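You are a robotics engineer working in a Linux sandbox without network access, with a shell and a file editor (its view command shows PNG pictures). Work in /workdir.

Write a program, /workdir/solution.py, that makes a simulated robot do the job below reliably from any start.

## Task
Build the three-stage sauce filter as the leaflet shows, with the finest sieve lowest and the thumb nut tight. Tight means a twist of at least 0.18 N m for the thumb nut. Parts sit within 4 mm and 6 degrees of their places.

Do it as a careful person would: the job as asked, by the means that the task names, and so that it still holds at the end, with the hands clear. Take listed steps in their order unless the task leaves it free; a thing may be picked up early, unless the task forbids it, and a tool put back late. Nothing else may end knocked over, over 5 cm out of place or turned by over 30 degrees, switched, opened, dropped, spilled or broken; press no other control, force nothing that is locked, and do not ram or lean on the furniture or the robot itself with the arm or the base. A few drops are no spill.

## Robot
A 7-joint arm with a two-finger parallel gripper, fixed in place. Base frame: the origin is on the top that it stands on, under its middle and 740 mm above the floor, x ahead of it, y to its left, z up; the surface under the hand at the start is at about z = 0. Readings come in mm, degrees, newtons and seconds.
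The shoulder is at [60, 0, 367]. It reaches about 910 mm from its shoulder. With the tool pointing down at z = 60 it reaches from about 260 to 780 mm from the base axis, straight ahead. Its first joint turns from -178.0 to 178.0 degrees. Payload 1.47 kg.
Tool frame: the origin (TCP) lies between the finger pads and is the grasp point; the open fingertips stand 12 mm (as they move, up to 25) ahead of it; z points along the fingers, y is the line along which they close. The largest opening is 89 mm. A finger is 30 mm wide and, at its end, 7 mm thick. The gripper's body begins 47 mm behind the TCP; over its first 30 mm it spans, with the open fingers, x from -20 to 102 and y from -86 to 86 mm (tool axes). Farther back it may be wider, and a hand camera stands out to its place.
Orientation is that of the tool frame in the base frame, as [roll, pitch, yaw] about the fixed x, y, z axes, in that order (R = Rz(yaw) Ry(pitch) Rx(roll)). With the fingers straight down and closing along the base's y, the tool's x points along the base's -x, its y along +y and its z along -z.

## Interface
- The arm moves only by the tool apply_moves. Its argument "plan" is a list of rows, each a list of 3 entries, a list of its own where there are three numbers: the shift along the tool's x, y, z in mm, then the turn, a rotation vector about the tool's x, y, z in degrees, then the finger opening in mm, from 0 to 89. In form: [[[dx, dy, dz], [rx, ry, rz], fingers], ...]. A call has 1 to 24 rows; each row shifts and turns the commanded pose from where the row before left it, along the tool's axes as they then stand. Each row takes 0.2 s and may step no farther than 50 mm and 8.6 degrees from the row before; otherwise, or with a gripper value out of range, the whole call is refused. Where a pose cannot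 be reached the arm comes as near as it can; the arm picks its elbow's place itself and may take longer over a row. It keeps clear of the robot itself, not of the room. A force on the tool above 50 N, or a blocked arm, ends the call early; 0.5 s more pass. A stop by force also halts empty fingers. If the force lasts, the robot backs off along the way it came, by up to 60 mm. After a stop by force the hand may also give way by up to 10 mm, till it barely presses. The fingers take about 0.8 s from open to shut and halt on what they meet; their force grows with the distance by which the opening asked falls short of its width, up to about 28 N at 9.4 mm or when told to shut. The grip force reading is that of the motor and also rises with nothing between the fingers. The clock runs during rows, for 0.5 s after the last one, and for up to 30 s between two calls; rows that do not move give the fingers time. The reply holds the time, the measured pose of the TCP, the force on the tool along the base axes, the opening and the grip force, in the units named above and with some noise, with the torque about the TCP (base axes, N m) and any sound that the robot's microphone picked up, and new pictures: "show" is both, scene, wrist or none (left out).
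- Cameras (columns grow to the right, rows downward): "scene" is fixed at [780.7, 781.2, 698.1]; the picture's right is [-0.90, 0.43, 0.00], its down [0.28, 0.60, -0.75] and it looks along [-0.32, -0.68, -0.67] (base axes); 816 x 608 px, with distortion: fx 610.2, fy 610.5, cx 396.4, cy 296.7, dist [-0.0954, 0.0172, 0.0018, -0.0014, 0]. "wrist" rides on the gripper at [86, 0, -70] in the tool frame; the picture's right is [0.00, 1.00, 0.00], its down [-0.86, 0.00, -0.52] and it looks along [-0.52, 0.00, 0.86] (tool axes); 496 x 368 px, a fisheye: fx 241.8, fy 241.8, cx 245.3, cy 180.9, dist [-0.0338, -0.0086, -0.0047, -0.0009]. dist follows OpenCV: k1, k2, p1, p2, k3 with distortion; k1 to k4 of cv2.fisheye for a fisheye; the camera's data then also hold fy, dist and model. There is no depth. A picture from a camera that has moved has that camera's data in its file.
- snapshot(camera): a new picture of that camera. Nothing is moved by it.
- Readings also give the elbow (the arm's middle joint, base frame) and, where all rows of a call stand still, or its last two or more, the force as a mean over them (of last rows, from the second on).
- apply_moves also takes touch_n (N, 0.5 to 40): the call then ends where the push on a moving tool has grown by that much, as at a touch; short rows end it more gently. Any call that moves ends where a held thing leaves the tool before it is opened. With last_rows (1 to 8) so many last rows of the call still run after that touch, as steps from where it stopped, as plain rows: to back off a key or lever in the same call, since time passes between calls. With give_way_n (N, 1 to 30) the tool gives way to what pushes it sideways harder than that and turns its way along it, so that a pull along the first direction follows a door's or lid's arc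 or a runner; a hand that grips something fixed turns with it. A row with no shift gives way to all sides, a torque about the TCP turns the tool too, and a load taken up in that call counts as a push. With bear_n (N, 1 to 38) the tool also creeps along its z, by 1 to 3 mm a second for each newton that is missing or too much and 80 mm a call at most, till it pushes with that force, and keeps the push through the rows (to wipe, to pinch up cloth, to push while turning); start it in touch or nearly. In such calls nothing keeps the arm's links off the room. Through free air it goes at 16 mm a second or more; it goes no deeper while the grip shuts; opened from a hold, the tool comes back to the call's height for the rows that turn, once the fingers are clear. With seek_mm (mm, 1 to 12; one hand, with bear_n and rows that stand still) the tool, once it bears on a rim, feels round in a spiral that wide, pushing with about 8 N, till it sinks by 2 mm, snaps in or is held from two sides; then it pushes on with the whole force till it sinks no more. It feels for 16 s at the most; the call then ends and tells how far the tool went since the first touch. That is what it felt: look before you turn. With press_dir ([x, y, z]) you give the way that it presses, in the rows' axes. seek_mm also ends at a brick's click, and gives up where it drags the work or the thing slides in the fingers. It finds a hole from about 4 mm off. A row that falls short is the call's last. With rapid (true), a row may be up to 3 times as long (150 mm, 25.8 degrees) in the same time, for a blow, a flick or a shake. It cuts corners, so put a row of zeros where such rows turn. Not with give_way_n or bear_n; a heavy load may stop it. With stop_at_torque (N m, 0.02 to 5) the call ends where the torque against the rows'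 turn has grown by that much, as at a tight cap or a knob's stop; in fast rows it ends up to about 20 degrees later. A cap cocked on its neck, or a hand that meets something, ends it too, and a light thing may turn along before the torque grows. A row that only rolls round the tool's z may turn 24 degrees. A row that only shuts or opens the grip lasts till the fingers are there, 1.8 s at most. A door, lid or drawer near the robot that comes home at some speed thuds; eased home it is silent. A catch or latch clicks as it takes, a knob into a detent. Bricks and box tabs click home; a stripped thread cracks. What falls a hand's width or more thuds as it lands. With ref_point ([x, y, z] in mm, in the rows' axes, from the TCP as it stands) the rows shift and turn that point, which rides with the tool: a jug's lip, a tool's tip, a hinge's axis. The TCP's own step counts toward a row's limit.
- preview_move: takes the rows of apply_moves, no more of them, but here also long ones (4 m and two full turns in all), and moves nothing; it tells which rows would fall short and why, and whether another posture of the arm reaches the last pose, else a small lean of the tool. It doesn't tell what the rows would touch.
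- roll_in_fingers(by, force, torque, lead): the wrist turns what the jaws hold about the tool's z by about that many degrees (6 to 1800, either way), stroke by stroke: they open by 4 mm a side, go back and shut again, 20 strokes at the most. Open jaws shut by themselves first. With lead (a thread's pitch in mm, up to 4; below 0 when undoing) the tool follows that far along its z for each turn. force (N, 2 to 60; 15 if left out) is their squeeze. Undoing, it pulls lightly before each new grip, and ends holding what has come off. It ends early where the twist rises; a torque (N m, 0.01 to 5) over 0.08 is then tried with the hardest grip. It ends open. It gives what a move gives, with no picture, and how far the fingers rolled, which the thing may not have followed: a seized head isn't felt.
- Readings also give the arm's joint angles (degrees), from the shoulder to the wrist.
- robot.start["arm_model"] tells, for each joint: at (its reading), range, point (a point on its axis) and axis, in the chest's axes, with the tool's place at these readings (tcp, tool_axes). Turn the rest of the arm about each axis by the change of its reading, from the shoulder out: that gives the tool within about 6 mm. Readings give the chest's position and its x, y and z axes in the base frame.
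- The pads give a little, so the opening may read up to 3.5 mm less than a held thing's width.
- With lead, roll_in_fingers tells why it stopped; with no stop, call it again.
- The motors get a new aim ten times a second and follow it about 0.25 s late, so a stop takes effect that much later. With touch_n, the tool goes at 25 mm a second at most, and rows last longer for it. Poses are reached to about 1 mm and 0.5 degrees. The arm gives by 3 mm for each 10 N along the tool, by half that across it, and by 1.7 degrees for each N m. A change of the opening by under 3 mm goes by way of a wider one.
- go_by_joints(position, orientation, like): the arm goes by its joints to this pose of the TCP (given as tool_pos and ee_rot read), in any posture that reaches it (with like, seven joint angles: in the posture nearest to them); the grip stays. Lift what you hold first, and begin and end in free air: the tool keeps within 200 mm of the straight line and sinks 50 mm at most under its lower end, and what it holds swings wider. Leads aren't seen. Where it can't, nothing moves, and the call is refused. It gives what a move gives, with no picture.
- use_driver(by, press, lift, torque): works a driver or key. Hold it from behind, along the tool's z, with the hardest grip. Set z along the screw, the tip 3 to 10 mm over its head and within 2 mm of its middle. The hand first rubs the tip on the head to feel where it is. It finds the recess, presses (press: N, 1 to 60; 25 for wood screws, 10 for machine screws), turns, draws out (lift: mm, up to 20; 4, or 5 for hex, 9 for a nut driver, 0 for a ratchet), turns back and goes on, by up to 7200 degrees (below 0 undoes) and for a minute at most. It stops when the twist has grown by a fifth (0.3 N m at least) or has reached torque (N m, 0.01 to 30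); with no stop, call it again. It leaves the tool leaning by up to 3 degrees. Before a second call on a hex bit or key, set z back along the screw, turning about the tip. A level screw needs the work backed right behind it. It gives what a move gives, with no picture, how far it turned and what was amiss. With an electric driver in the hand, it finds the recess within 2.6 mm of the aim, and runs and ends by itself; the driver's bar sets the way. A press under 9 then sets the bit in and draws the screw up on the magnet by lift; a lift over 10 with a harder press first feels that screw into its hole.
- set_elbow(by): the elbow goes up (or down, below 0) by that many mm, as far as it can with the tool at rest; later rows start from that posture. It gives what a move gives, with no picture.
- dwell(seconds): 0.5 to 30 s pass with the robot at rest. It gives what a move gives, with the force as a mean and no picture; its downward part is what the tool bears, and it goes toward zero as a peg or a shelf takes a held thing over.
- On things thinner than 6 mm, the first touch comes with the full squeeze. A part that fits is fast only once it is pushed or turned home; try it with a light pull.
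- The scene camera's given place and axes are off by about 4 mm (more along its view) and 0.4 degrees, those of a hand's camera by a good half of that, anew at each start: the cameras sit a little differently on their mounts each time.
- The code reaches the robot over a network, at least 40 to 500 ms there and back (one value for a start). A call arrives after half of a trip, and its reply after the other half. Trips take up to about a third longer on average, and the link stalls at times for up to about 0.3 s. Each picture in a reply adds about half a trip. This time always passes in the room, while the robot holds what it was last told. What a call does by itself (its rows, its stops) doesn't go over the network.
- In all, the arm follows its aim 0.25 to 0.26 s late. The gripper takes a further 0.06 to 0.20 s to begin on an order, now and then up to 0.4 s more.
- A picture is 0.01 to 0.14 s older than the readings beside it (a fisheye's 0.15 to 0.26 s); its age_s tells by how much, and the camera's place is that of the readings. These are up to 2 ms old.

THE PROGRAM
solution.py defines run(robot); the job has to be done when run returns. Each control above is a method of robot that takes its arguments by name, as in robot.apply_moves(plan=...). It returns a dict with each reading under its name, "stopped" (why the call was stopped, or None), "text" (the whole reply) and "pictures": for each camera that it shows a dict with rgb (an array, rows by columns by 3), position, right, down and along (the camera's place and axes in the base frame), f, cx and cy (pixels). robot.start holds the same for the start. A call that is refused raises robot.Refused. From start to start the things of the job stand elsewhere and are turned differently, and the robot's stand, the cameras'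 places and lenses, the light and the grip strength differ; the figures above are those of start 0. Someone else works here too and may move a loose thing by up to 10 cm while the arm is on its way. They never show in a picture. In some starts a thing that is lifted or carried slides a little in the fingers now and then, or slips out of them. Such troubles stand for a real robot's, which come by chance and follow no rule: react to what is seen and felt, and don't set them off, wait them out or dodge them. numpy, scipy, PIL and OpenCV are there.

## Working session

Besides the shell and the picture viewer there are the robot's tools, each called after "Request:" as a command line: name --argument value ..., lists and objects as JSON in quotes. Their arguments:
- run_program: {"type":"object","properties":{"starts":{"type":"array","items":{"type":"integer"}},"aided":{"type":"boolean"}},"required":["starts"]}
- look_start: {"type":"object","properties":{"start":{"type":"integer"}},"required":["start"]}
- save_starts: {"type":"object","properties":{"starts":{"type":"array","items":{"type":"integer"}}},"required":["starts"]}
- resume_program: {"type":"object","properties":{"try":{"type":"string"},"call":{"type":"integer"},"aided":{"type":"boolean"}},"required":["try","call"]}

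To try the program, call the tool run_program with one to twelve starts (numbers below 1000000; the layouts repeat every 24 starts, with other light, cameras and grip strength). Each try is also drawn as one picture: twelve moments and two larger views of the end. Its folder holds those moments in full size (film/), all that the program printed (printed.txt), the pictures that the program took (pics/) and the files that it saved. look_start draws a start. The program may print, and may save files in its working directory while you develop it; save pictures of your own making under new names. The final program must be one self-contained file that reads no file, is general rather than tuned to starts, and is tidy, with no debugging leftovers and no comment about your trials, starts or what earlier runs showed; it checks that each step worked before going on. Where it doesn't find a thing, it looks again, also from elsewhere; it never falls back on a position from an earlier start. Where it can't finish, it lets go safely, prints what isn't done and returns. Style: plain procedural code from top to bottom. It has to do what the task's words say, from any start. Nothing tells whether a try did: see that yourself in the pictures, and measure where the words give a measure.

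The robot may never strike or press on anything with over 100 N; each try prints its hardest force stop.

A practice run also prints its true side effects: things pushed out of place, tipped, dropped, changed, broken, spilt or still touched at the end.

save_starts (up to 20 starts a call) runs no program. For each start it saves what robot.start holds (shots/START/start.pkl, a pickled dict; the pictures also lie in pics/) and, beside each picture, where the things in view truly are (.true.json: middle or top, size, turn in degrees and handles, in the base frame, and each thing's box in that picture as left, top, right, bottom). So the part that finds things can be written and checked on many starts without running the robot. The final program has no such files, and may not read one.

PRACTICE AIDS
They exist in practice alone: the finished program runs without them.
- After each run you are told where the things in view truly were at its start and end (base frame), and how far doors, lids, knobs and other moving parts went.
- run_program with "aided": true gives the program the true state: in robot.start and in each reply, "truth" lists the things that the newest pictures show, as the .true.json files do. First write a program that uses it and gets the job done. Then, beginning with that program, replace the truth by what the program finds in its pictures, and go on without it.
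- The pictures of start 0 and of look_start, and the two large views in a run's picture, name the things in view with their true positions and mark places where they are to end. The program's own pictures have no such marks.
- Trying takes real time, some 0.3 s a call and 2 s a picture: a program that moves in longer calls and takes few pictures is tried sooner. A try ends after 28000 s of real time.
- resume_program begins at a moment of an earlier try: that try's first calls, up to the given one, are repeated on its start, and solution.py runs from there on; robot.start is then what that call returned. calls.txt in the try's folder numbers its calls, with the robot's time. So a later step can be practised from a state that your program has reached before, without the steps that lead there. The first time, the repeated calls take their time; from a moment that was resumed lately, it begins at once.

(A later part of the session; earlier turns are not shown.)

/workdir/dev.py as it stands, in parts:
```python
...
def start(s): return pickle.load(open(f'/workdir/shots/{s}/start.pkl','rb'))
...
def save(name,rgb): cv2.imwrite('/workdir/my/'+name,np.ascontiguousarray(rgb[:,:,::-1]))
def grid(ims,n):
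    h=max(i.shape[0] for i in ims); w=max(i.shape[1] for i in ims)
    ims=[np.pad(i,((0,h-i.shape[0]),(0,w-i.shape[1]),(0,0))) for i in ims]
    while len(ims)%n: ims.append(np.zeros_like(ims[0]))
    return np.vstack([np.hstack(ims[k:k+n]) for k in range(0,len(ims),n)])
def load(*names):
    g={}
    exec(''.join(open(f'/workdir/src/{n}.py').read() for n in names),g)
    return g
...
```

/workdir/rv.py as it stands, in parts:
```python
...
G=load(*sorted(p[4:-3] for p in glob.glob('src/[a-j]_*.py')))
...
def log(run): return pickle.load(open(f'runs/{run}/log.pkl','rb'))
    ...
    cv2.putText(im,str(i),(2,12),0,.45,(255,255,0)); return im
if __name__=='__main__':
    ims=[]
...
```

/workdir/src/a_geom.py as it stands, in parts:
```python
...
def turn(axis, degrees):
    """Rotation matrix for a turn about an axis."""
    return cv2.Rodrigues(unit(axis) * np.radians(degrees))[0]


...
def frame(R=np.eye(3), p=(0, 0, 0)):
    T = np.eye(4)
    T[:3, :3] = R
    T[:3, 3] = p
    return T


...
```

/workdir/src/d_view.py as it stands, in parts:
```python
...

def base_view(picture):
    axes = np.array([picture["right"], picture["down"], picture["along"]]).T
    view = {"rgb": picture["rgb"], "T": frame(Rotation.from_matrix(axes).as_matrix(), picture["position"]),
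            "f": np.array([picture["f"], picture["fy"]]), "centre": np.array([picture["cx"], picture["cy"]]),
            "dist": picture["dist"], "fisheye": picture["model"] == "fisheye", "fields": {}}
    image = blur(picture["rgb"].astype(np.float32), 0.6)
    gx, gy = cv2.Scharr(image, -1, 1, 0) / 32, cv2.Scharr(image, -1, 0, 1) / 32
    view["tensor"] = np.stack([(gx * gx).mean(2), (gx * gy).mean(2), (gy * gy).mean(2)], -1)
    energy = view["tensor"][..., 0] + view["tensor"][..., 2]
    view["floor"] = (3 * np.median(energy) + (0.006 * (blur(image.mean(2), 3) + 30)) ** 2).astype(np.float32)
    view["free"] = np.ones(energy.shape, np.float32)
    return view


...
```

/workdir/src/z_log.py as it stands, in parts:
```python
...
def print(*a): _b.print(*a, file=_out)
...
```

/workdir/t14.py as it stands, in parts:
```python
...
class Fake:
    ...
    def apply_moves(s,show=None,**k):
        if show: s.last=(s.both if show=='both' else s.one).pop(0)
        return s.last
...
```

View /workdir/runs/022_start179/film.png

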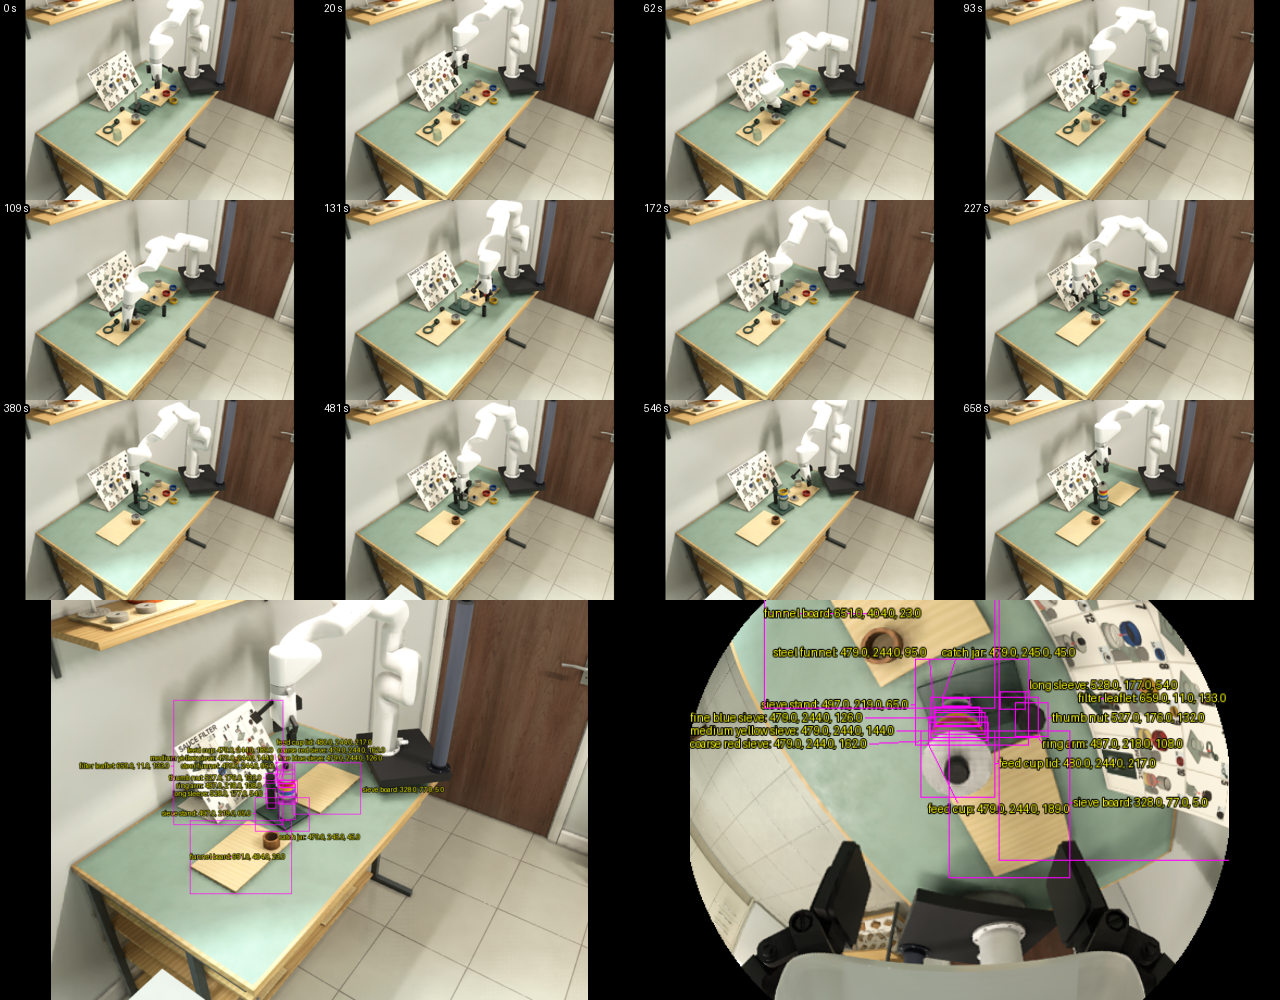

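Request:
run_program --starts '[189,190,191,192,193,194,195,196,197,198,199,200]'

```text
start 189: the program ran to its end; ended at 623 s after 201 calls; force stops 0; side effects: none; picture: runs/023_start189/film.png
truly, at the start (base frame, mm): sieve stand middle [424.0, 65.0, 65.0], turned -137.0 degrees; catch jar middle [722.0, 223.0, 32.0], turned -143.0 degrees; long sleeve middle [522.0, 170.0, 51.0], turned 57.0 degrees; ring arm middle [649.0, 265.0, 23.0], turned 135.0 degrees; steel funnel middle [488.0, 243.0, 38.0], turned -135.0 degrees; fine blue sieve middle [200.0, 81.0, 13.0], turned 60.0 degrees; medium yellow sieve middle [249.0, -242.0, 14.0], turned 179.0 degrees; coarse red sieve middle [202.0, -39.0, 23.0], turned -135.0 degrees; feed cup middle [203.0, -172.0, 32.0], turned -135.0 degrees; splash plate middle [256.0, -96.0, 26.0], turned -65.0 degrees; feed cup lid middle [306.0, 11.0, 24.0], turned -90.0 degrees; thumb nut middle [578.0, 92.0, 15.0], turned 108.0 degrees; funnel board middle [587.0, 264.0, 23.0], turned -135.0 degrees
truly, at the end (base frame, mm): sieve stand middle [423.0, 64.0, 65.0], turned -137.0 degrees; catch jar middle [402.0, 87.0, 45.0], turned 169.0 degrees; long sleeve middle [458.0, 25.0, 54.0], turned 41.0 degrees; ring arm middle [424.0, 63.0, 108.0], turned -138.0 degrees; steel funnel middle [402.0, 86.0, 95.0], turned 179.0 degrees; fine blue sieve middle [402.0, 86.0, 126.0], turned 89.0 degrees; medium yellow sieve middle [403.0, 86.0, 144.0], turned -139.0 degrees; coarse red sieve middle [404.0, 86.0, 162.0], turned -107.0 degrees; feed cup middle [404.0, 87.0, 189.0], turned -91.0 degrees; feed cup lid middle [404.0, 87.0, 217.0], turned -62.0 degrees; thumb nut middle [459.0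, 25.0, 132.0], turned -34.0 degrees; filter leaflet middle [593.0, -112.0, 133.0], turned -140.0 degrees; sieve board middle [240.0, -78.0, 5.0], turned -135.0 degrees; funnel board middle [587.0, 264.0, 23.0], turned -135.0 degrees
The filter is built and the thumb nut is tight.

start 190: the program ran to its end; ended at 598 s after 196 calls; force stops 0; side effects: none; picture: runs/023_start190/film.png
truly, at the start (base frame, mm): sieve stand middle [500.0, 154.0, 65.0], turned -131.0 degrees; catch jar middle [679.0, 439.0, 42.0], turned -135.0 degrees; long sleeve middle [615.0, 375.0, 51.0], turned -135.0 degrees; ring arm middle [712.0, 333.0, 23.0], turned 135.0 degrees; steel funnel middle [561.0, 262.0, 36.0], turned 48.0 degrees; fine blue sieve middle [210.0, -30.0, 23.0], turned -135.0 degrees; medium yellow sieve middle [340.0, 102.0, 23.0], turned -135.0 degrees; coarse red sieve middle [281.0, 30.0, 23.0], turned 37.0 degrees; feed cup middle [302.0, -145.0, 32.0], turned 68.0 degrees; splash plate middle [403.0, -66.0, 22.0], turned -125.0 degrees; feed cup lid middle [438.0, 25.0, 24.0], turned 105.0 degrees; thumb nut middle [639.0, 159.0, 15.0], turned -157.0 degrees
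truly, at the end (base frame, mm): sieve stand middle [500.0, 152.0, 65.0], turned -134.0 degrees; catch jar middle [477.0, 173.0, 45.0], turned -133.0 degrees; long sleeve middle [537.0, 116.0, 54.0], turned -148.0 degrees; ring arm middle [500.0, 152.0, 108.0], turned -134.0 degrees; steel funnel middle [479.0, 173.0, 95.0], turned 36.0 degrees; fine blue sieve middle [479.0, 173.0, 126.0], turned -103.0 degrees; medium yellow sieve middle [479.0, 174.0, 144.0], turned -118.0 degrees; coarse red sieve middle [480.0, 173.0, 162.0], turned 54.0 degrees; feed cup middle [481.0, 174.0, 189.0], turned 115.0 degrees; feed cup lid middle [481.0, 173.0, 217.0], turned 122.0 degrees; thumb nut middle [538.0, 116.0, 132.0], turned 85.0 degrees; filter leaflet middle [644.0, -46.0, 133.0], turned -139.0 degrees; funnel board middle [650.0, 333.0, 23.0], turned -135.0 degrees; sieve board middle [314.0, -3.0, 5.0], turned -135.0 degrees
The filter is built and the thumb nut is tight.

start 191: the program ran to its end; ended at 569 s after 191 calls; force stops 0; side effects: none; picture: runs/023_start191/film.png
truly, at the start (base frame, mm): sieve stand middle [492.0, -159.0, 65.0], turned 129.0 degrees; catch jar middle [198.0, 42.0, 42.0], turned -45.0 degrees; long sleeve middle [406.0, 85.0, 41.0], turned -155.0 degrees; ring arm middle [271.0, 162.0, 23.0], turned -149.0 degrees; steel funnel middle [325.0, -85.0, 38.0], turned -45.0 degrees; fine blue sieve middle [670.0, -307.0, 23.0], turned 151.0 degrees; medium yellow sieve middle [539.0, -299.0, 23.0], turned -45.0 degrees; coarse red sieve middle [588.0, -382.0, 23.0], turned -25.0 degrees; feed cup middle [737.0, -363.0, 32.0], turned -45.0 degrees; splash plate middle [797.0, -309.0, 20.0], turned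 91.0 degrees; feed cup lid middle [606.0, -231.0, 24.0], turned -45.0 degrees; thumb nut middle [421.0, 8.0, 22.0], turned 70.0 degrees
truly, at the end (base frame, mm): sieve stand middle [491.0, -159.0, 65.0], turned 129.0 degrees; catch jar middle [514.0, -140.0, 45.0], turned -66.0 degrees; long sleeve middle [451.0, -191.0, 54.0], turned 170.0 degrees; ring arm middle [491.0, -159.0, 108.0], turned 129.0 degrees; steel funnel middle [514.0, -140.0, 95.0], turned -51.0 degrees; fine blue sieve middle [515.0, -140.0, 126.0], turned 160.0 degrees; medium yellow sieve middle [515.0, -140.0, 144.0], turned -20.0 degrees; coarse red sieve middle [514.0, -139.0, 162.0], turned -1.0 degrees; feed cup middle [514.0, -139.0, 189.0], turned -21.0 degrees; feed cup lid middle [514.0, -139.0, 217.0], turned -52.0 degrees; thumb nut middle [450.0, -192.0, 132.0], turned 111.0 degrees; filter leaflet middle [693.0, 34.0, 133.0], turned -47.0 degrees; sieve board middle [643.0, -325.0, 5.0], turned -45.0 degrees; funnel board middle [304.0, 14.0, 23.0], turned -45.0 degrees
The filter is built and the thumb nut is tight.

start 192: the program ran to its end; ended at 594 s after 189 calls; force stops 0; side effects: none; picture: runs/023_start192/film.png
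truly, at the start (base frame, mm): sieve stand middle [501.0, 168.0, 65.0], turned -134.0 degrees; catch jar middle [685.0, 431.0, 42.0], turned -136.0 degrees; long sleeve middle [484.0, 361.0, 41.0], turned -40.0 degrees; ring arm middle [717.0, 325.0, 23.0], turned 134.0 degrees; steel funnel middle [556.0, 306.0, 38.0], turned -136.0 degrees; fine blue sieve middle [272.0, 2.0, 23.0], turned -44.0 degrees; medium yellow sieve middle [375.0, 67.0, 23.0], turned 87.0 degrees; coarse red sieve middle [255.0, 144.0, 13.0], turned -54.0 degrees; feed cup middle [336.0, -162.0, 22.0], turned -62.0 degrees; splash plate middle [262.0, -108.0, 26.0], turned -107.0 degrees; feed cup lid middle [474.0, 12.0, 20.0], turned 65.0 degrees; thumb nut middle [588.0, 230.0, 22.0], turned -20.0 degrees; sieve board middle [311.0, -7.0, 5.0], turned -135.0 degrees; filter leaflet middle [708.0, -20.0, 133.0], turned -133.0 degrees
truly, at the end (base frame, mm): sieve stand middle [502.0, 168.0, 65.0], turned -135.0 degrees; catch jar middle [479.0, 190.0, 45.0], turned -165.0 degrees; long sleeve middle [539.0, 131.0, 54.0], turned -70.0 degrees; ring arm middle [502.0, 168.0, 108.0], turned -135.0 degrees; steel funnel middle [482.0, 189.0, 95.0], turned -150.0 degrees; fine blue sieve middle [482.0, 190.0, 126.0], turned -29.0 degrees; medium yellow sieve middle [481.0, 190.0, 144.0], turned 87.0 degrees; coarse red sieve middle [482.0, 190.0, 162.0], turned -84.0 degrees; feed cup middle [483.0, 190.0, 189.0], turned -2.0 degrees; feed cup lid middle [482.0, 190.0, 217.0], turned 132.0 degrees; thumb nut middle [539.0, 131.0, 132.0], turned -63.0 degrees; funnel board middle [655.0, 326.0, 23.0], turned -136.0 degrees; filter leaflet middle [708.0, -20.0, 133.0], turned -133.0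 degrees; sieve board middle [311.0, -7.0, 5.0], turned -135.0 degrees
The filter is built and the thumb nut is tight.

start 193: the program ran to its end; ended at 539 s after 185 calls; force stops 0; side effects: none; picture: runs/023_start193/film.png
truly, at the start (base frame, mm): sieve stand middle [513.0, 182.0, 65.0], turned -136.0 degrees; catch jar middle [803.0, 289.0, 32.0], turned 82.0 degrees; long sleeve middle [650.0, 410.0, 51.0], turned -135.0 degrees; ring arm middle [747.0, 369.0, 23.0], turned 135.0 degrees; steel funnel middle [595.0, 280.0, 36.0], turned 178.0 degrees; fine blue sieve middle [298.0, 69.0, 23.0], turned -44.0 degrees; medium yellow sieve middle [378.0, 134.0, 23.0], turned -136.0 degrees; coarse red sieve middle [357.0, -141.0, 13.0], turned 14.0 degrees; feed cup middle [296.0, -81.0, 32.0], turned 37.0 degrees; splash plate middle [397.0, -42.0, 26.0], turned 23.0 degrees; feed cup lid middle [472.0, 29.0, 24.0], turned 89.0 degrees; thumb nut middle [696.0, 256.0, 22.0], turned -89.0 degrees; filter leaflet middle [718.0, -17.0, 133.0], turned -131.0 degrees; sieve board middle [349.0, 30.0, 5.0], turned -136.0 degrees
truly, at the end (base frame, mm): sieve stand middle [512.0, 179.0, 65.0], turned -139.0 degrees; catch jar middle [492.0, 202.0, 45.0], turned 89.0 degrees; long sleeve middle [546.0, 138.0, 54.0], turned -168.0 degrees; ring arm middle [513.0, 178.0, 108.0], turned -139.0 degrees; steel funnel middle [493.0, 201.0, 95.0], turned 173.0 degrees; fine blue sieve middle [493.0, 201.0, 126.0], turned -33.0 degrees; medium yellow sieve middle [492.0, 202.0, 144.0], turned -139.0 degrees; coarse red sieve middle [493.0, 202.0, 162.0], turned 68.0 degrees; feed cup middle [492.0, 202.0, 189.0], turned 77.0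 degrees; feed cup lid middle [493.0, 202.0, 217.0], turned 113.0 degrees; thumb nut middle [547.0, 139.0, 132.0], turned -144.0 degrees; filter leaflet middle [718.0, -17.0, 133.0], turned -131.0 degrees; sieve board middle [349.0, 30.0, 5.0], turned -136.0 degrees; funnel board middle [686.0, 368.0, 23.0], turned -135.0 degrees
The filter is built and the thumb nut is tight.

start 194: the program ran to its end; ended at 569 s after 186 calls; force stops 0; side effects: none; picture: runs/023_start194/film.png
truly, at the start (base frame, mm): sieve stand middle [489.0, 156.0, 65.0], turned -126.0 degrees; catch jar middle [679.0, 439.0, 42.0], turned -135.0 degrees; long sleeve middle [615.0, 375.0, 51.0], turned -135.0 degrees; ring arm middle [777.0, 314.0, 22.0], turned -139.0 degrees; steel funnel middle [551.0, 311.0, 38.0], turned -135.0 degrees; fine blue sieve middle [247.0, -84.0, 23.0], turned -110.0 degrees; medium yellow sieve middle [257.0, 134.0, 13.0], turned 146.0 degrees; coarse red sieve middle [279.0, 38.0, 23.0], turned -135.0 degrees; feed cup middle [340.0, -150.0, 23.0], turned 18.0 degrees; splash plate middle [374.0, 94.0, 26.0], turned -148.0 degrees; feed cup lid middle [453.0, 14.0, 24.0], turned -35.0 degrees; thumb nut middle [659.0, 224.0, 22.0], turned -80.0 degrees; filter leaflet middle [674.0, -39.0, 133.0], turned -139.0 degrees; sieve board middle [318.0, 0.0, 5.0], turned -135.0 degrees
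truly, at the end (base frame, mm): sieve stand middle [490.0, 149.0, 65.0], turned -130.0 degrees; catch jar middle [467.0, 170.0, 45.0], turned -130.0 degrees; long sleeve middle [530.0, 114.0, 54.0], turned -174.0 degrees; ring arm middle [491.0, 149.0, 108.0], turned -131.0 degrees; steel funnel middle [468.0, 171.0, 95.0], turned -145.0 degrees; fine blue sieve middle [469.0, 170.0, 126.0], turned -61.0 degrees; medium yellow sieve middle [469.0, 170.0, 144.0], turned 149.0 degrees; coarse red sieve middle [468.0, 169.0, 162.0], turned -116.0 degrees; feed cup middle [468.0, 170.0, 189.0], turned 98.0 degrees; feed cup lid middle [467.0, 169.0, 217.0], turned -31.0 degrees; thumb nut middle [530.0, 115.0, 132.0], turned -139.0 degrees; filter leaflet middle [674.0, -39.0, 133.0], turned -139.0 degrees; sieve board middle [318.0, 0.0, 5.0], turned -135.0 degrees; funnel board middle [650.0, 333.0, 23.0], turned -135.0 degrees
The filter is built and the thumb nut is tight.

start 195: the program ran to its end; ended at 637 s after 216 calls; force stops 0; side effects: none; picture: runs/023_start195/film.png
truly, at the start (base frame, mm): sieve stand middle [450.0, 133.0, 65.0], turned -132.0 degrees; catch jar middle [637.0, 400.0, 42.0], turned -137.0 degrees; long sleeve middle [624.0, 208.0, 51.0], turned 153.0 degrees; ring arm middle [719.0, 242.0, 21.0], turned 37.0 degrees; steel funnel middle [506.0, 278.0, 38.0], turned -137.0 degrees; fine blue sieve middle [219.0, -18.0, 23.0], turned 60.0 degrees; medium yellow sieve middle [327.0, 37.0, 23.0], turned -45.0 degrees; coarse red sieve middle [211.0, 108.0, 13.0], turned 105.0 degrees; feed cup middle [306.0, -201.0, 22.0], turned 52.0 degrees; splash plate middle [304.0, -71.0, 26.0], turned -135.0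 degrees; feed cup lid middle [411.0, -33.0, 24.0], turned 29.0 degrees; thumb nut middle [536.0, 192.0, 22.0], turned -19.0 degrees; funnel board middle [605.0, 295.0, 23.0], turned -137.0 degrees; filter leaflet middle [629.0, -78.0, 133.0], turned -127.0 degrees
truly, at the end (base frame, mm): sieve stand middle [450.0, 130.0, 65.0], turned -134.0 degrees; catch jar middle [427.0, 151.0, 45.0], turned -133.0 degrees; long sleeve middle [488.0, 94.0, 54.0], turned 139.0 degrees; ring arm middle [450.0, 129.0, 108.0], turned -134.0 degrees; steel funnel middle [429.0, 151.0, 95.0], turned -94.0 degrees; fine blue sieve middle [429.0, 151.0, 126.0], turned 76.0 degrees; medium yellow sieve middle [428.0, 151.0, 144.0], turned -44.0 degrees; coarse red sieve middle [428.0, 151.0, 162.0], turned 91.0 degrees; feed cup middle [428.0, 150.0, 189.0], turned 143.0 degrees; feed cup lid middle [428.0, 150.0, 217.0], turned 60.0 degrees; thumb nut middle [488.0, 93.0, 132.0], turned 176.0 degrees; filter leaflet middle [629.0, -78.0, 133.0], turned -127.0 degrees; funnel board middle [605.0, 295.0, 23.0], turned -137.0 degrees; sieve board middle [276.0, -42.0, 5.0], turned -135.0 degrees
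The arm slipped out of the fingers.
The funnel slipped out of the fingers.
The filter is built and the thumb nut is tight.

start 196: the program ran to its end; ended at 655 s after 208 calls; force stops 0; side effects: none; picture: runs/023_start196/film.png
truly, at the start (base frame, mm): sieve stand middle [266.0, -349.0, 65.0], turned -90.0 degrees; catch jar middle [187.0, -2.0, 42.0], turned -88.0 degrees; long sleeve middle [158.0, -293.0, 13.0], turned 178.0 degrees; ring arm middle [375.0, -48.0, 19.0], turned 117.0 degrees; steel funnel middle [194.0, -182.0, 38.0], turned -88.0 degrees; fine blue sieve middle [170.0, -678.0, 23.0], turned -90.0 degrees; medium yellow sieve middle [170.0, -492.0, 23.0], turned -90.0 degrees; coarse red sieve middle [148.0, -581.0, 23.0], turned -70.0 degrees; feed cup middle [303.0, -614.0, 32.0], turned 150.0 degrees; splash plate middle [360.0, -707.0, 16.0], turned -42.0 degrees; feed cup lid middle [300.0, -487.0, 24.0], turned 52.0 degrees; thumb nut middle [324.0, -183.0, 22.0], turned 41.0 degrees; filter leaflet middle [501.0, -352.0, 133.0], turned -87.0 degrees; sieve board middle [225.0, -585.0, 5.0], turned -90.0 degrees; funnel board middle [246.0, -94.0, 23.0], turned -88.0 degrees
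truly, at the end (base frame, mm): sieve stand middle [266.0, -349.0, 65.0], turned -90.0 degrees; catch jar middle [236.0, -349.0, 45.0], turned -177.0 degrees; long sleeve middle [318.0, -348.0, 54.0], turned 38.0 degrees; ring arm middle [267.0, -348.0, 108.0], turned -90.0 degrees; steel funnel middle [236.0, -350.0, 95.0], turned -57.0 degrees; fine blue sieve middle [236.0, -349.0, 126.0], turned -150.0 degrees; medium yellow sieve middle [236.0, -350.0, 144.0], turned -43.0 degrees; coarse red sieve middle [236.0, -350.0, 162.0], turned -149.0 degrees; feed cup middle [236.0, -350.0, 189.0], turned 163.0 degrees; feed cup lid middle [236.0, -349.0, 217.0], turned 50.0 degrees; thumb nut middle [319.0, -348.0, 132.0], turned 106.0 degrees; filter leaflet middle [501.0, -352.0, 133.0], turned -87.0 degrees; sieve board middle [225.0, -585.0, 5.0], turned -90.0 degrees; funnel board middle [246.0, -95.0, 23.0], turned -88.0 degrees
The red slipped out of the fingers.
The filter is built and the thumb nut is tight.

start 197: the program ran to its end; ended at 576 s after 174 calls; force stops 0; side effects: none; picture: runs/023_start197/film.png
truly, at the start (base frame, mm): sieve stand middle [507.0, -133.0, 65.0], turned -35.0 degrees; catch jar middle [198.0, 42.0, 42.0], turned -45.0 degrees; long sleeve middle [471.0, 15.0, 41.0], turned -144.0 degrees; ring arm middle [303.0, 76.0, 23.0], turned -135.0 degrees; steel funnel middle [404.0, -50.0, 36.0], turned -45.0 degrees; fine blue sieve middle [670.0, -430.0, 23.0], turned -45.0 degrees; medium yellow sieve middle [496.0, -383.0, 13.0], turned -162.0 degrees; coarse red sieve middle [604.0, -364.0, 23.0], turned -45.0 degrees; feed cup middle [810.0, -298.0, 22.0], turned -123.0 degrees; splash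 plate middle [672.0, -297.0, 26.0], turned -45.0 degrees; feed cup lid middle [608.0, -243.0, 24.0], turned 88.0 degrees; thumb nut middle [665.0, -180.0, 12.0], turned 108.0 degrees; sieve board middle [643.0, -325.0, 5.0], turned -45.0 degrees; funnel board middle [304.0, 14.0, 23.0], turned -45.0 degrees
truly, at the end (base frame, mm): sieve stand middle [506.0, -130.0, 65.0], turned -35.0 degrees; catch jar middle [489.0, -155.0, 45.0], turned -94.0 degrees; long sleeve middle [536.0, -88.0, 54.0], turned -155.0 degrees; ring arm middle [506.0, -129.0, 108.0], turned -35.0 degrees; steel funnel middle [491.0, -154.0, 95.0], turned -51.0 degrees; fine blue sieve middle [492.0, -155.0, 126.0], turned -6.0 degrees; medium yellow sieve middle [496.0, -214.0, 26.0], turned 65.0 degrees; coarse red sieve middle [637.0, -109.0, 13.0], turned 62.0 degrees; feed cup middle [403.0, -103.0, 28.0], turned -62.0 degrees; splash plate middle [672.0, -297.0, 26.0], turned -45.0 degrees; feed cup lid middle [608.0, -243.0, 24.0], turned 88.0 degrees; thumb nut middle [536.0, -87.0, 132.0], turned 92.0 degrees; filter leaflet middle [643.0, 87.0, 133.0], turned -49.0 degrees; funnel board middle [303.0, 14.0, 23.0], turned -45.0 degrees; sieve board middle [643.0, -325.0, 5.0], turned -45.0 degrees
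The yellow slipped out of the fingers.
Not done: the stand is no longer to be seen. Still to fit: cup, plate, lid.

start 198: the program ran to its end; ended at 753 s after 249 calls; force stops 0; side effects: none; picture: runs/023_start198/film.png
truly, at the start (base frame, mm): sieve stand middle [536.0, 202.0, 65.0], turned -140.0 degrees; catch jar middle [714.0, 474.0, 42.0], turned -135.0 degrees; long sleeve middle [704.0, 222.0, 41.0], turned 116.0 degrees; ring arm middle [747.0, 369.0, 23.0], turned 135.0 degrees; steel funnel middle [587.0, 347.0, 38.0], turned -135.0 degrees; fine blue sieve middle [240.0, -31.0, 23.0], turned -123.0 degrees; medium yellow sieve middle [307.0, 94.0, 23.0], turned 130.0 degrees; coarse red sieve middle [389.0, -141.0, 13.0], turned -9.0 degrees; feed cup middle [319.0, -83.0, 32.0], turned -123.0 degrees; splash plate middle [422.0, -19.0, 26.0], turned 29.0 degrees; feed cup lid middle [421.0, 72.0, 24.0], turned -123.0 degrees; thumb nut middle [506.0, 59.0, 15.0], turned 4.0 degrees; sieve board middle [337.0, 16.0, 5.0], turned -123.0 degrees; filter leaflet middle [682.0, -16.0, 133.0], turned -140.0 degrees
truly, at the end (base frame, mm): sieve stand middle [536.0, 202.0, 65.0], turned -140.0 degrees; catch jar middle [517.0, 226.0, 45.0], turned 115.0 degrees; long sleeve middle [570.0, 162.0, 54.0], turned 110.0 degrees; ring arm middle [537.0, 201.0, 108.0], turned -140.0 degrees; steel funnel middle [517.0, 225.0, 95.0], turned -146.0 degrees; fine blue sieve middle [517.0, 226.0, 126.0], turned -115.0 degrees; medium yellow sieve middle [516.0, 226.0, 144.0], turned 124.0 degrees; coarse red sieve middle [517.0, 225.0, 162.0], turned 40.0 degrees; feed cup middle [517.0, 226.0, 189.0], turned -85.0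 degrees; feed cup lid middle [516.0, 225.0, 217.0], turned -100.0 degrees; thumb nut middle [570.0, 162.0, 132.0], turned -74.0 degrees; filter leaflet middle [682.0, -16.0, 133.0], turned -140.0 degrees; funnel board middle [686.0, 368.0, 23.0], turned -135.0 degrees; sieve board middle [337.0, 16.0, 5.0], turned -123.0 degrees
The nut slipped out of the fingers.
The funnel slipped out of the fingers.
The filter is built and the thumb nut is tight.

start 199: the program ran to its end; ended at 625 s after 208 calls; force stops 0; side effects: none; picture: runs/023_start199/film.png
truly, at the start (base frame, mm): sieve stand middle [457.0, 145.0, 65.0], turned 48.0 degrees; catch jar middle [643.0, 403.0, 42.0], turned -135.0 degrees; long sleeve middle [652.0, 170.0, 41.0], turned 100.0 degrees; ring arm middle [742.0, 262.0, 20.0], turned 125.0 degrees; steel funnel middle [516.0, 276.0, 38.0], turned -135.0 degrees; fine blue sieve middle [355.0, -162.0, 13.0], turned 175.0 degrees; medium yellow sieve middle [236.0, 103.0, 13.0], turned -120.0 degrees; coarse red sieve middle [216.0, -6.0, 23.0], turned 1.0 degrees; feed cup middle [204.0, -186.0, 28.0], turned 16.0 degrees; splash plate middle [288.0, -105.0, 26.0], turned -90.0 degrees; feed cup lid middle [406.0, -55.0, 22.0], turned 151.0 degrees; thumb nut middle [578.0, 200.0, 22.0], turned -135.0 degrees
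truly, at the end (base frame, mm): sieve stand middle [457.0, 145.0, 65.0], turned 48.0 degrees; catch jar middle [480.0, 126.0, 45.0], turned -73.0 degrees; long sleeve middle [419.0, 181.0, 54.0], turned 104.0 degrees; ring arm middle [457.0, 146.0, 108.0], turned 48.0 degrees; steel funnel middle [479.0, 125.0, 95.0], turned -134.0 degrees; fine blue sieve middle [479.0, 125.0, 126.0], turned -123.0 degrees; medium yellow sieve middle [479.0, 126.0, 144.0], turned -72.0 degrees; coarse red sieve middle [478.0, 126.0, 162.0], turned 19.0 degrees; feed cup middle [478.0, 126.0, 189.0], turned 63.0 degrees; feed cup lid middle [478.0, 126.0, 217.0], turned -100.0 degrees; thumb nut middle [418.0, 180.0, 132.0], turned -65.0 degrees; filter leaflet middle [670.0, -53.0, 133.0], turned -132.0 degrees; funnel board middle [615.0, 297.0, 23.0], turned -135.0 degrees; sieve board middle [276.0, -42.0, 5.0], turned -135.0 degrees
The arm slipped out of the fingers.
The lid slipped out of the fingers.
The filter is built and the thumb nut is tight.

start 200: the program ran to its end; ended at 752 s after 244 calls; force stops 0; side effects: none; picture: runs/023_start200/film.png
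truly, at the start (base frame, mm): sieve stand middle [484.0, 238.0, 65.0], turned -132.0 degrees; catch jar middle [679.0, 509.0, 42.0], turned -135.0 degrees; long sleeve middle [580.0, 321.0, 51.0], turned 70.0 degrees; ring arm middle [798.0, 344.0, 18.0], turned 73.0 degrees; steel funnel middle [552.0, 382.0, 38.0], turned -135.0 degrees; fine blue sieve middle [371.0, -74.0, 13.0], turned -59.0 degrees; medium yellow sieve middle [338.0, 168.0, 23.0], turned -135.0 degrees; coarse red sieve middle [265.0, 86.0, 23.0], turned 36.0 degrees; feed cup middle [274.0, -30.0, 32.0], turned -135.0 degrees; splash plate middle [360.0, 53.0, 26.0], turned 90.0 degrees; feed cup lid middle [427.0, 113.0, 24.0], turned 77.0 degrees; thumb nut middle [649.0, 223.0, 17.0], turned 55.0 degrees; funnel board middle [651.0, 403.0, 23.0], turned -135.0 degrees; filter leaflet middle [645.0, 28.0, 133.0], turned -132.0 degrees; sieve board middle [311.0, 64.0, 5.0], turned -135.0 degrees
truly, at the end (base frame, mm): sieve stand middle [485.0, 237.0, 65.0], turned -133.0 degrees; catch jar middle [464.0, 257.0, 45.0], turned -168.0 degrees; long sleeve middle [524.0, 201.0, 54.0], turned 56.0 degrees; ring arm middle [486.0, 236.0, 108.0], turned -134.0 degrees; steel funnel middle [465.0, 258.0, 95.0], turned -149.0 degrees; fine blue sieve middle [465.0, 258.0, 126.0], turned -10.0 degrees; medium yellow sieve middle [465.0, 258.0, 144.0], turned -149.0 degrees; coarse red sieve middle [465.0, 258.0, 162.0], turned 38.0 degrees; feed cup middle [464.0, 258.0, 189.0], turned -119.0 degrees; feed cup lid middle [465.0, 258.0, 217.0], turned 93.0 degrees; thumb nut middle [523.0, 200.0, 132.0], turned -100.0 degrees; filter leaflet middle [645.0, 28.0, 133.0], turned -132.0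 degrees; funnel board middle [649.0, 403.0, 23.0], turned -135.0 degrees; sieve board middle [311.0, 64.0, 5.0], turned -135.0 degrees
The filter is built and the thumb nut is tight.
```

```bash
cd /workdir; cp solution.py final_023.py; sed -n '120,175p' runs/023_start197/calls.txt | awk '{printf "%s:%s:%s ",$1,$2,substr($4,1,2)}'; echo; ls runs/023_start197/pics | grep png | sed 's/.png//' | tail -32 | paste -sd' '; cat runs/023_start197/pics/000_wrist.json | head -c 600; ls runs/023_start197/film
```

```text
120:451.4:ap 121:457.3:go 122:458.5:ap 123:463.0:ap 124:466.3:ap 125:468.2:ap 126:470.2:ap 127:471.6:go 128:472.9:go 129:473.9:ap 130:476.1:ap 131:479.1:ap 132:480.4:ap 133:481.8:ap 134:483.2:ap 135:486.8:go 136:489.0:ap 137:492.7:ap 138:496.0:ap 139:497.9:ap 140:500.1:ap 141:501.9:go 142:504.2:go 143:505.2:ap 144:507.5:ap 145:510.8:ap 146:512.2:ap 147:514.2:ap 148:515.6:ap 149:517.0:ap 150:520.2:go 151:521.4:ap 152:525.2:ap 153:528.6:ap 154:530.5:ap 155:532.7:ap 156:535.7:go 157:536.7:ap 158:539.0:ap 159:541.4:ap 160:542.8:ap 161:544.0:go 162:545.0:ap 163:547.0:ap 164:549.5:go 165:550.5:ap 166:553.4:go 167:554.4:ap 168:558.9:go 169:559.8:ap 170:566.0:ap 171:571.2:ap 172:572.9:ap 173:574.3:ap 174:575.9:ap 
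132_scene 132_wrist 133_wrist 139_wrist 142_scene 142_wrist 144_scene 144_wrist 146_scene 146_wrist 147_wrist 153_wrist 154_wrist 158_wrist 161_scene 161_wrist 162_wrist 168_wrist 169_wrist 175_wrist 177_scene 177_wrist 178_wrist 183_wrist 184_wrist 188_wrist 192_scene 192_wrist 194_scene 194_wrist 196_scene 196_wrist
{"position": [299.5, -341.2, 346.3], "right": [0.0014, 1.0, -0.0014], "down": [0.8555, -0.0005, 0.5177], "along": [0.5177, -0.0018, -0.8555], "f": 241.8, "cx": 245.3, "cy": 180.9, "fy": 241.8, "dist": [-0.0338, -0.0086, -0.0047, -0.0009], "model": "fisheye", "age_s": 0.155}00_0s.png
01_17s.png
02_57s.png
03_87s.png
04_121s.png
05_162s.png
06_194s.png
07_355s.png
08_416s.png
09_483s.png
10_550s.png
11_576s.png
```

```bash
cd /workdir && cat > t66.py <<'E'
# crops of a final-build try's wrist pictures round a point: t66.py RUN x y z size ids...
from rv import *
import json
def pview(run,i,cam='wrist'):
    p=json.load(open(f'runs/{run}/pics/{i:03d}_{cam}.json')); p['rgb']=cv2.imread(f'runs/{run}/pics/{i:03d}_{cam}.png')[...,::-1].copy()
    return G['base_view'](p)
def crop(run,i,P,size,s=200,label=None):
    v=pview(run,i); c=G['project'](v,np.array(P,float)); k=size*v['f'][0]/np.linalg.norm(P-v['T'][:3,3])
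    M=np.array([[s/2/k,0,s/2-c[0]*s/2/k],[0,s/2/k,s/2-c[1]*s/2/k]])
    im=cv2.warpAffine(v['rgb'],M,(s,s),flags=cv2.INTER_CUBIC); cv2.putText(im,label or str(i),(2,12),0,.45,(255,255,0)); return im
if __name__=='__main__':
    a=sys.argv; save('rv.png',grid([crop(a[1],int(i),np.array(a[2:5],float),float(a[5])) for i in a[6:]],6))
E
python t66.py 023_start197 492 -155 140 75 125 126 130 139 153 154 158 168 169 175 183 184 2>&1 | tail -2; ls runs/023_start197/pics | grep wrist.png | sed 's/_wrist.png//' | paste -sd' '
```

```text
                ~~~~^^^^^^^^^^^^^^^^^^^^^^^^^^^^^^^^^^^^^^^
FileNotFoundError: [Errno 2] No such file or directory: 'runs/023_start197/pics/125_wrist.json'
000 004 006 008 010 013 014 022 023 028 032 033 041 042 051 054 055 063 064 071 074 075 082 083 099 101 102 108 109 115 117 118 123 124 130 132 133 139 142 144 146 147 153 154 158 161 162 168 169 175 177 178 183 184 188 192 194 196
```

```bash
cd /workdir && python t66.py 023_start197 492 -155 140 80 130 139 153 154 158 168 169 175 183 184 188 192
```

```text
(no output)
```

View /workdir/my/rv.png

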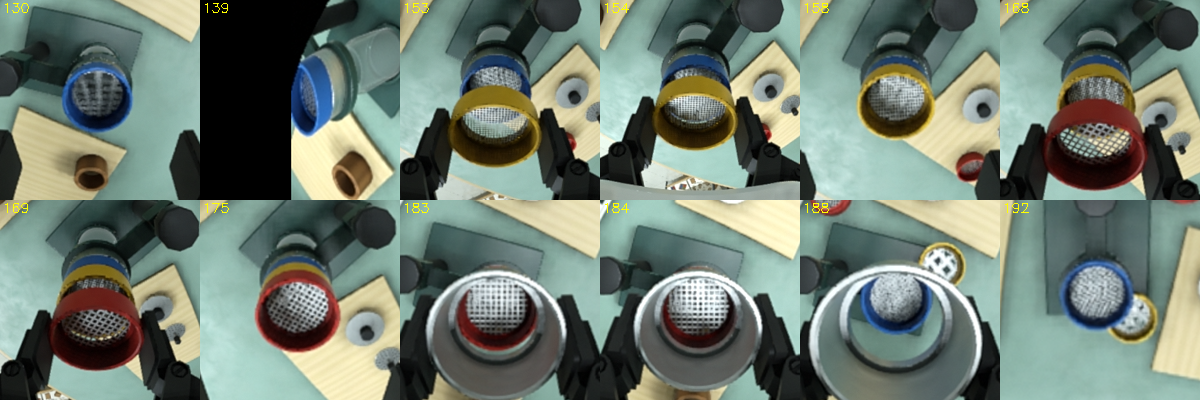

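```bash
cd /workdir && cat > solution.py <<'E'
import numpy as np
from scipy.spatial.transform import Rotation
def show(tag,r):
    print(tag,r.get('tool_pos'),r.get('contact_force'),r.get('stopped'),r.get('heard'))
    for t in r.get('truth') or []:
        if any(k in t['name'] for k in ('sieve','feed cup','funnel')) and not any(k in t['name'] for k in ('board','stand','lid')):
            print('   ',t['name'][:12],t.get('middle'),t.get('size'),end=';')
    print()
def run(robot):
    print(robot.start['text'][:600])
    R=Rotation.from_euler('xyz',robot.start['ee_rot'],degrees=True).as_matrix()
    show('now',robot.apply_moves(plan=[[[0,0,0],[0,0,0],0]],show='both'))
    for k in range(4):
        show('up',robot.apply_moves(plan=[[(R.T@[0,0,1.5]).tolist(),[0,0,0],0]]*3,show='both'))
E
```

```text
(no output)
```

Request:
resume_program --try "023_start197" --call 159 --aided true

```text
start 197: the program ran to its end; ended at 551 s after 5 calls; force stops 0; side effects: sieve funnel on the floor; sieve fine on the floor; sieve hopper is still touched; picture: runs/024_start197/film.png
truly, at the start (base frame, mm): sieve stand middle [507.0, -133.0, 65.0], turned -35.0 degrees; catch jar middle [198.0, 42.0, 42.0], turned -45.0 degrees; long sleeve middle [471.0, 15.0, 41.0], turned -144.0 degrees; ring arm middle [303.0, 76.0, 23.0], turned -135.0 degrees; steel funnel middle [404.0, -50.0, 36.0], turned -45.0 degrees; fine blue sieve middle [670.0, -430.0, 23.0], turned -45.0 degrees; medium yellow sieve middle [496.0, -383.0, 13.0], turned -162.0 degrees; coarse red sieve middle [604.0, -364.0, 23.0], turned -45.0 degrees; feed cup middle [810.0, -298.0, 22.0], turned -123.0 degrees; splash plate middle [672.0, -297.0, 26.0], turned -45.0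 degrees; feed cup lid middle [608.0, -243.0, 24.0], turned 88.0 degrees; thumb nut middle [665.0, -180.0, 12.0], turned 108.0 degrees; sieve board middle [643.0, -325.0, 5.0], turned -45.0 degrees; funnel board middle [304.0, 14.0, 23.0], turned -45.0 degrees
truly, at the end (base frame, mm): sieve stand middle [472.0, -218.0, 65.0], turned -10.0 degrees; catch jar middle [493.0, -402.0, 27.0], turned -153.0 degrees; long sleeve middle [481.0, -167.0, 54.0], turned -129.0 degrees; ring arm middle [473.0, -217.0, 108.0], turned -8.0 degrees; fine blue sieve middle [-401.0, -1135.0, -727.0], turned 4.0 degrees; medium yellow sieve middle [396.0, -411.0, 13.0], turned -53.0 degrees; coarse red sieve middle [637.0, -109.0, 13.0], turned 62.0 degrees; feed cup middle [443.0, -254.0, 198.0], turned -155.0 degrees; splash plate middle [690.0, -320.0, 26.0], turned -39.0 degrees; feed cup lid middle [620.0, -273.0, 24.0], turned 95.0 degrees; thumb nut middle [481.0, -166.0, 132.0], turned 119.0 degrees; sieve board middle [669.0, -355.0, 5.0], turned -37.0 degrees; funnel board middle [304.0, 14.0, 23.0], turned -45.0 degrees; filter leaflet middle [643.0, 87.0, 133.0], turned -49.0 degrees
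time_s: 541.4
tool_pos: [475.2, -172.4, 207.7]
ee_rot: [-178.8, -29.7, -24.3]
contact_force: [-1.3, -0.6, -0.3]
moment: [0.09, -0.07, 0.02]
opening: 57.4
gripper_force: 16.4
joint angles: [-21.1, -1.3, 1.7, 155.9, 14.7, -4.4, -10.5]
elbow: [101.8, -13.6, 660.5]
joints allow a turn about the tool's z of: [190.0, -190.0]
chest position: [-0.2, 0.0, 367.0]
chest axes: [[1.0, -0.0001, 0.0002], [0.0001, 1.0, 0.0], [-0.0002, 0.0, 1.0]]
stopped in row 6: the force on the tool changed by as much as was asked; the commanded pose now lies on the row's line, as far along as the tool got
now [356.0, -336.9, 199.6] [-26.7, -18.2, -4.1] stopped in row 1: the arm was blocked; the commanded pose is now the measured one thud, thud
    steel funnel None [58.0, 58.0, 52.0];    fine blue si None [58.0, 58.0, 25.0];    medium yello None [58.0, 58.0, 25.0];    coarse red s None [58.0, 58.0, 25.0];    feed cup None [58.0, 58.0, 43.0];
up [432.1, -249.6, 172.8] [0.2, 0.3, -1.4] None thud, thud, thud
    fine blue si None [58.0, 58.0, 25.0];    medium yello None [58.0, 58.0, 25.0];    coarse red s None [58.0, 58.0, 25.0];    feed cup None [58.0, 58.0, 43.0];
up [432.1, -249.7, 176.2] [-0.4, 0.5, -0.4] None None
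    fine blue si None [58.0, 58.0, 25.0];    medium yello None [58.0, 58.0, 25.0];    coarse red s None [58.0, 58.0, 25.0];    feed cup None [58.0, 58.0, 43.0];
up [432.2, -248.5, 180.7] [-0.2, -0.8, -0.5] None None
    fine blue si None [58.0, 58.0, 25.0];    medium yello None [58.0, 58.0, 25.0];    coarse red s None [58.0, 58.0, 25.0];    feed cup None [58.0, 58.0, 43.0];
up [432.7, -248.8, 185.9] [0.2, 0.0, -0.4] None None
    fine blue si None [58.0, 58.0, 25.0];    medium yello None [58.0, 58.0, 25.0];    coarse red s None [58.0, 58.0, 25.0];    feed cup None [58.0, 58.0, 43.0];
```

```bash
cd /workdir && cp final_023.py solution.py; ls runs/024_start197 runs/024_start197/pics runs/024_start197/film; cat runs/024_start197/calls.txt | tail -8; python - <<'E'
import cv2,glob,numpy as np
fs=sorted(glob.glob('runs/024_start197/film/*.png'))[:2]+sorted(glob.glob('runs/024_start197/pics/*wrist.png'))[:1]
print(fs)
cv2.imwrite('my/rv.png',np.hstack([cv2.resize(cv2.imread(f),(500,372),interpolation=cv2.INTER_AREA) for f in fs]))
E
```

```text
runs/024_start197:
calls.txt
film
film.png
pics
printed.txt
solution.py

runs/024_start197/film:
00_0s.png
01_43s.png
02_71s.png
03_90s.png
04_121s.png
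05_143s.png
06_192s.png
07_331s.png
08_416s.png
09_489s.png
10_547s.png
11_551s.png

runs/024_start197/pics:
193_scene.json
193_scene.png
193_wrist.json
193_wrist.png
194_scene.json
194_scene.png
194_wrist.json
194_wrist.png
195_scene.json
195_scene.png
195_wrist.json
195_wrist.png
196_scene.json
196_scene.png
196_wrist.json
196_wrist.png
197_scene.json
197_scene.png
197_wrist.json
197_wrist.png
157 536.7 s apply_moves
158 539.0 s apply_moves
159 541.4 s apply_moves
160 542.9 s apply_moves
161 545.6 s apply_moves
162 547.3 s apply_moves
163 549.1 s apply_moves
164 550.8 s apply_moves
['runs/024_start197/film/00_0s.png', 'runs/024_start197/film/01_43s.png', 'runs/024_start197/pics/193_wrist.png']
```

View /workdir/my/rv.png

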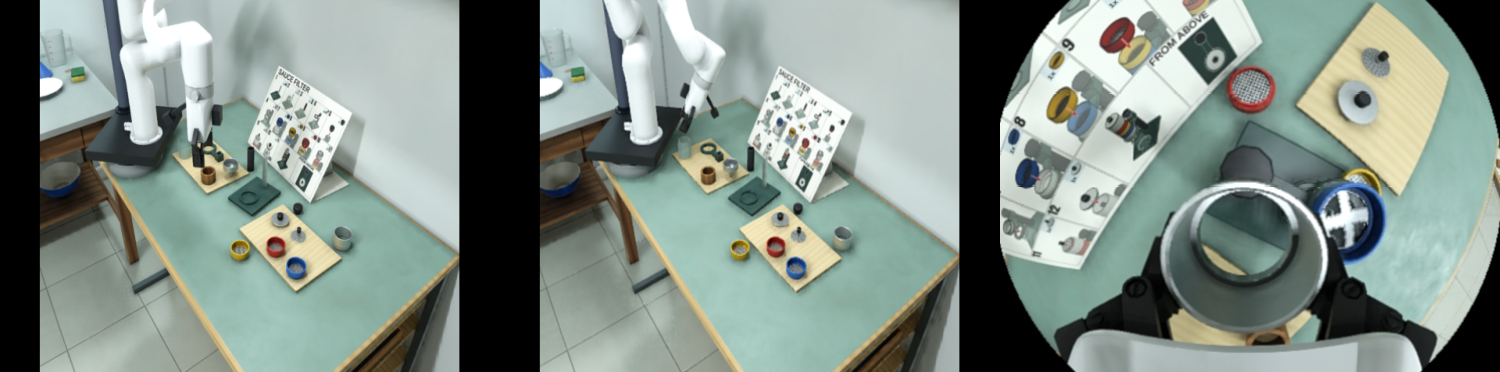

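```bash
cd /workdir; ls runs/*/log.pkl | wc -l; cat > t67.py <<'E'
from rv import *
def sv(q):
    q=np.array(q,float); T=G['forward'](np.vstack([q,q+0.01*np.eye(7)]))[0]
    J=np.array([np.r_[(t[:3,3]-T[0,:3,3])/300,np.radians(G['rotvec'](t[:3,:3]@T[0,:3,:3].T))] for t in T[1:]])/np.radians(0.01)
    return np.linalg.svd(J,compute_uv=False)[-1]
if __name__=='__main__':
  rows=[]
  for run in sys.argv[1:]:
    try: L=log(run)
    except Exception: continue
    G['learn_arm'](L[0][2])
    for i in range(2,len(L)):
        name,kw,r,st=L[i]; p=L[i-1][2]
        if name!='apply_moves' or 'joint angles' not in r or 'joint angles' not in p or 'bear_n' in kw: continue
        T=st['hand']['aim']; pts=[T[:3,3]]
        for d,w,_ in kw['plan']:
            T=T@frame(turn(w,np.linalg.norm(w)),d); pts+=list(np.linspace(pts[-1],T[:3,3],40))
        off=np.linalg.norm(np.array(pts)-r['tool_pos'],axis=1).min()
        a,b=np.array(p['joint angles']),np.array(r['joint angles'])
        rows.append((run,i,off,min(sv(a),sv(b),sv((a+b)/2)),a,b,np.linalg.norm(pts[-1]-pts[0])))
  pickle.dump(rows,open('/tmp/t67.pkl','wb'))
  print('197:',sv([-21.1,-1.3,1.7,155.9,14.7,-4.4,-10.5]),len(rows),len({r[0] for r in rows}))
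  s=np.array([r[3] for r in rows]); off=np.array([r[2] for r in rows]); dq=np.array([abs(r[5]-r[4])[[0,2]].min() for r in rows])
  for lo,hi in zip([0,.02,.04,.06,.08,.1,.13,.16,.2,.3],[.02,.04,.06,.08,.1,.13,.16,.2,.3,9]):
    k=(s>=lo)&(s<hi)
    if k.any(): print(lo,hi,k.sum(),'off',np.percentile(off[k],[50,95,100]).round(1),'dq13',np.percentile(dq[k],[50,95,100]).round(0))
  for r in sorted(rows,key=lambda r:r[3])[:8]+sorted(rows,key=lambda r:-r[2])[:6]: print(r[0],r[1],round(r[2],1),round(r[3],3),r[4].round().astype(int).tolist(),r[5].round().astype(int).tolist(),round(r[6]))
E
python t67.py $(ls runs | grep -E '^0(1[5-9]|2[01])_')
```

```text
15Traceback (most recent call last):
  File "/workdir/t67.py", line 22, in <module>
    print('197:',sv([-21.1,-1.3,1.7,155.9,14.7,-4.4,-10.5]),len(rows),len({r[0] for r in rows}))
                 ~~^^^^^^^^^^^^^^^^^^^^^^^^^^^^^^^^^^^^^^^^
  File "/workdir/t67.py", line 3, in sv
    q=np.array(q,float); T=G['forward'](np.vstack([q,q+0.01*np.eye(7)]))[0]
                           ~~~~~~~~~~~~^^^^^^^^^^^^^^^^^^^^^^^^^^^^^^^^^
  File "<string>", line 98, in forward
KeyError: 'shoulder'
```

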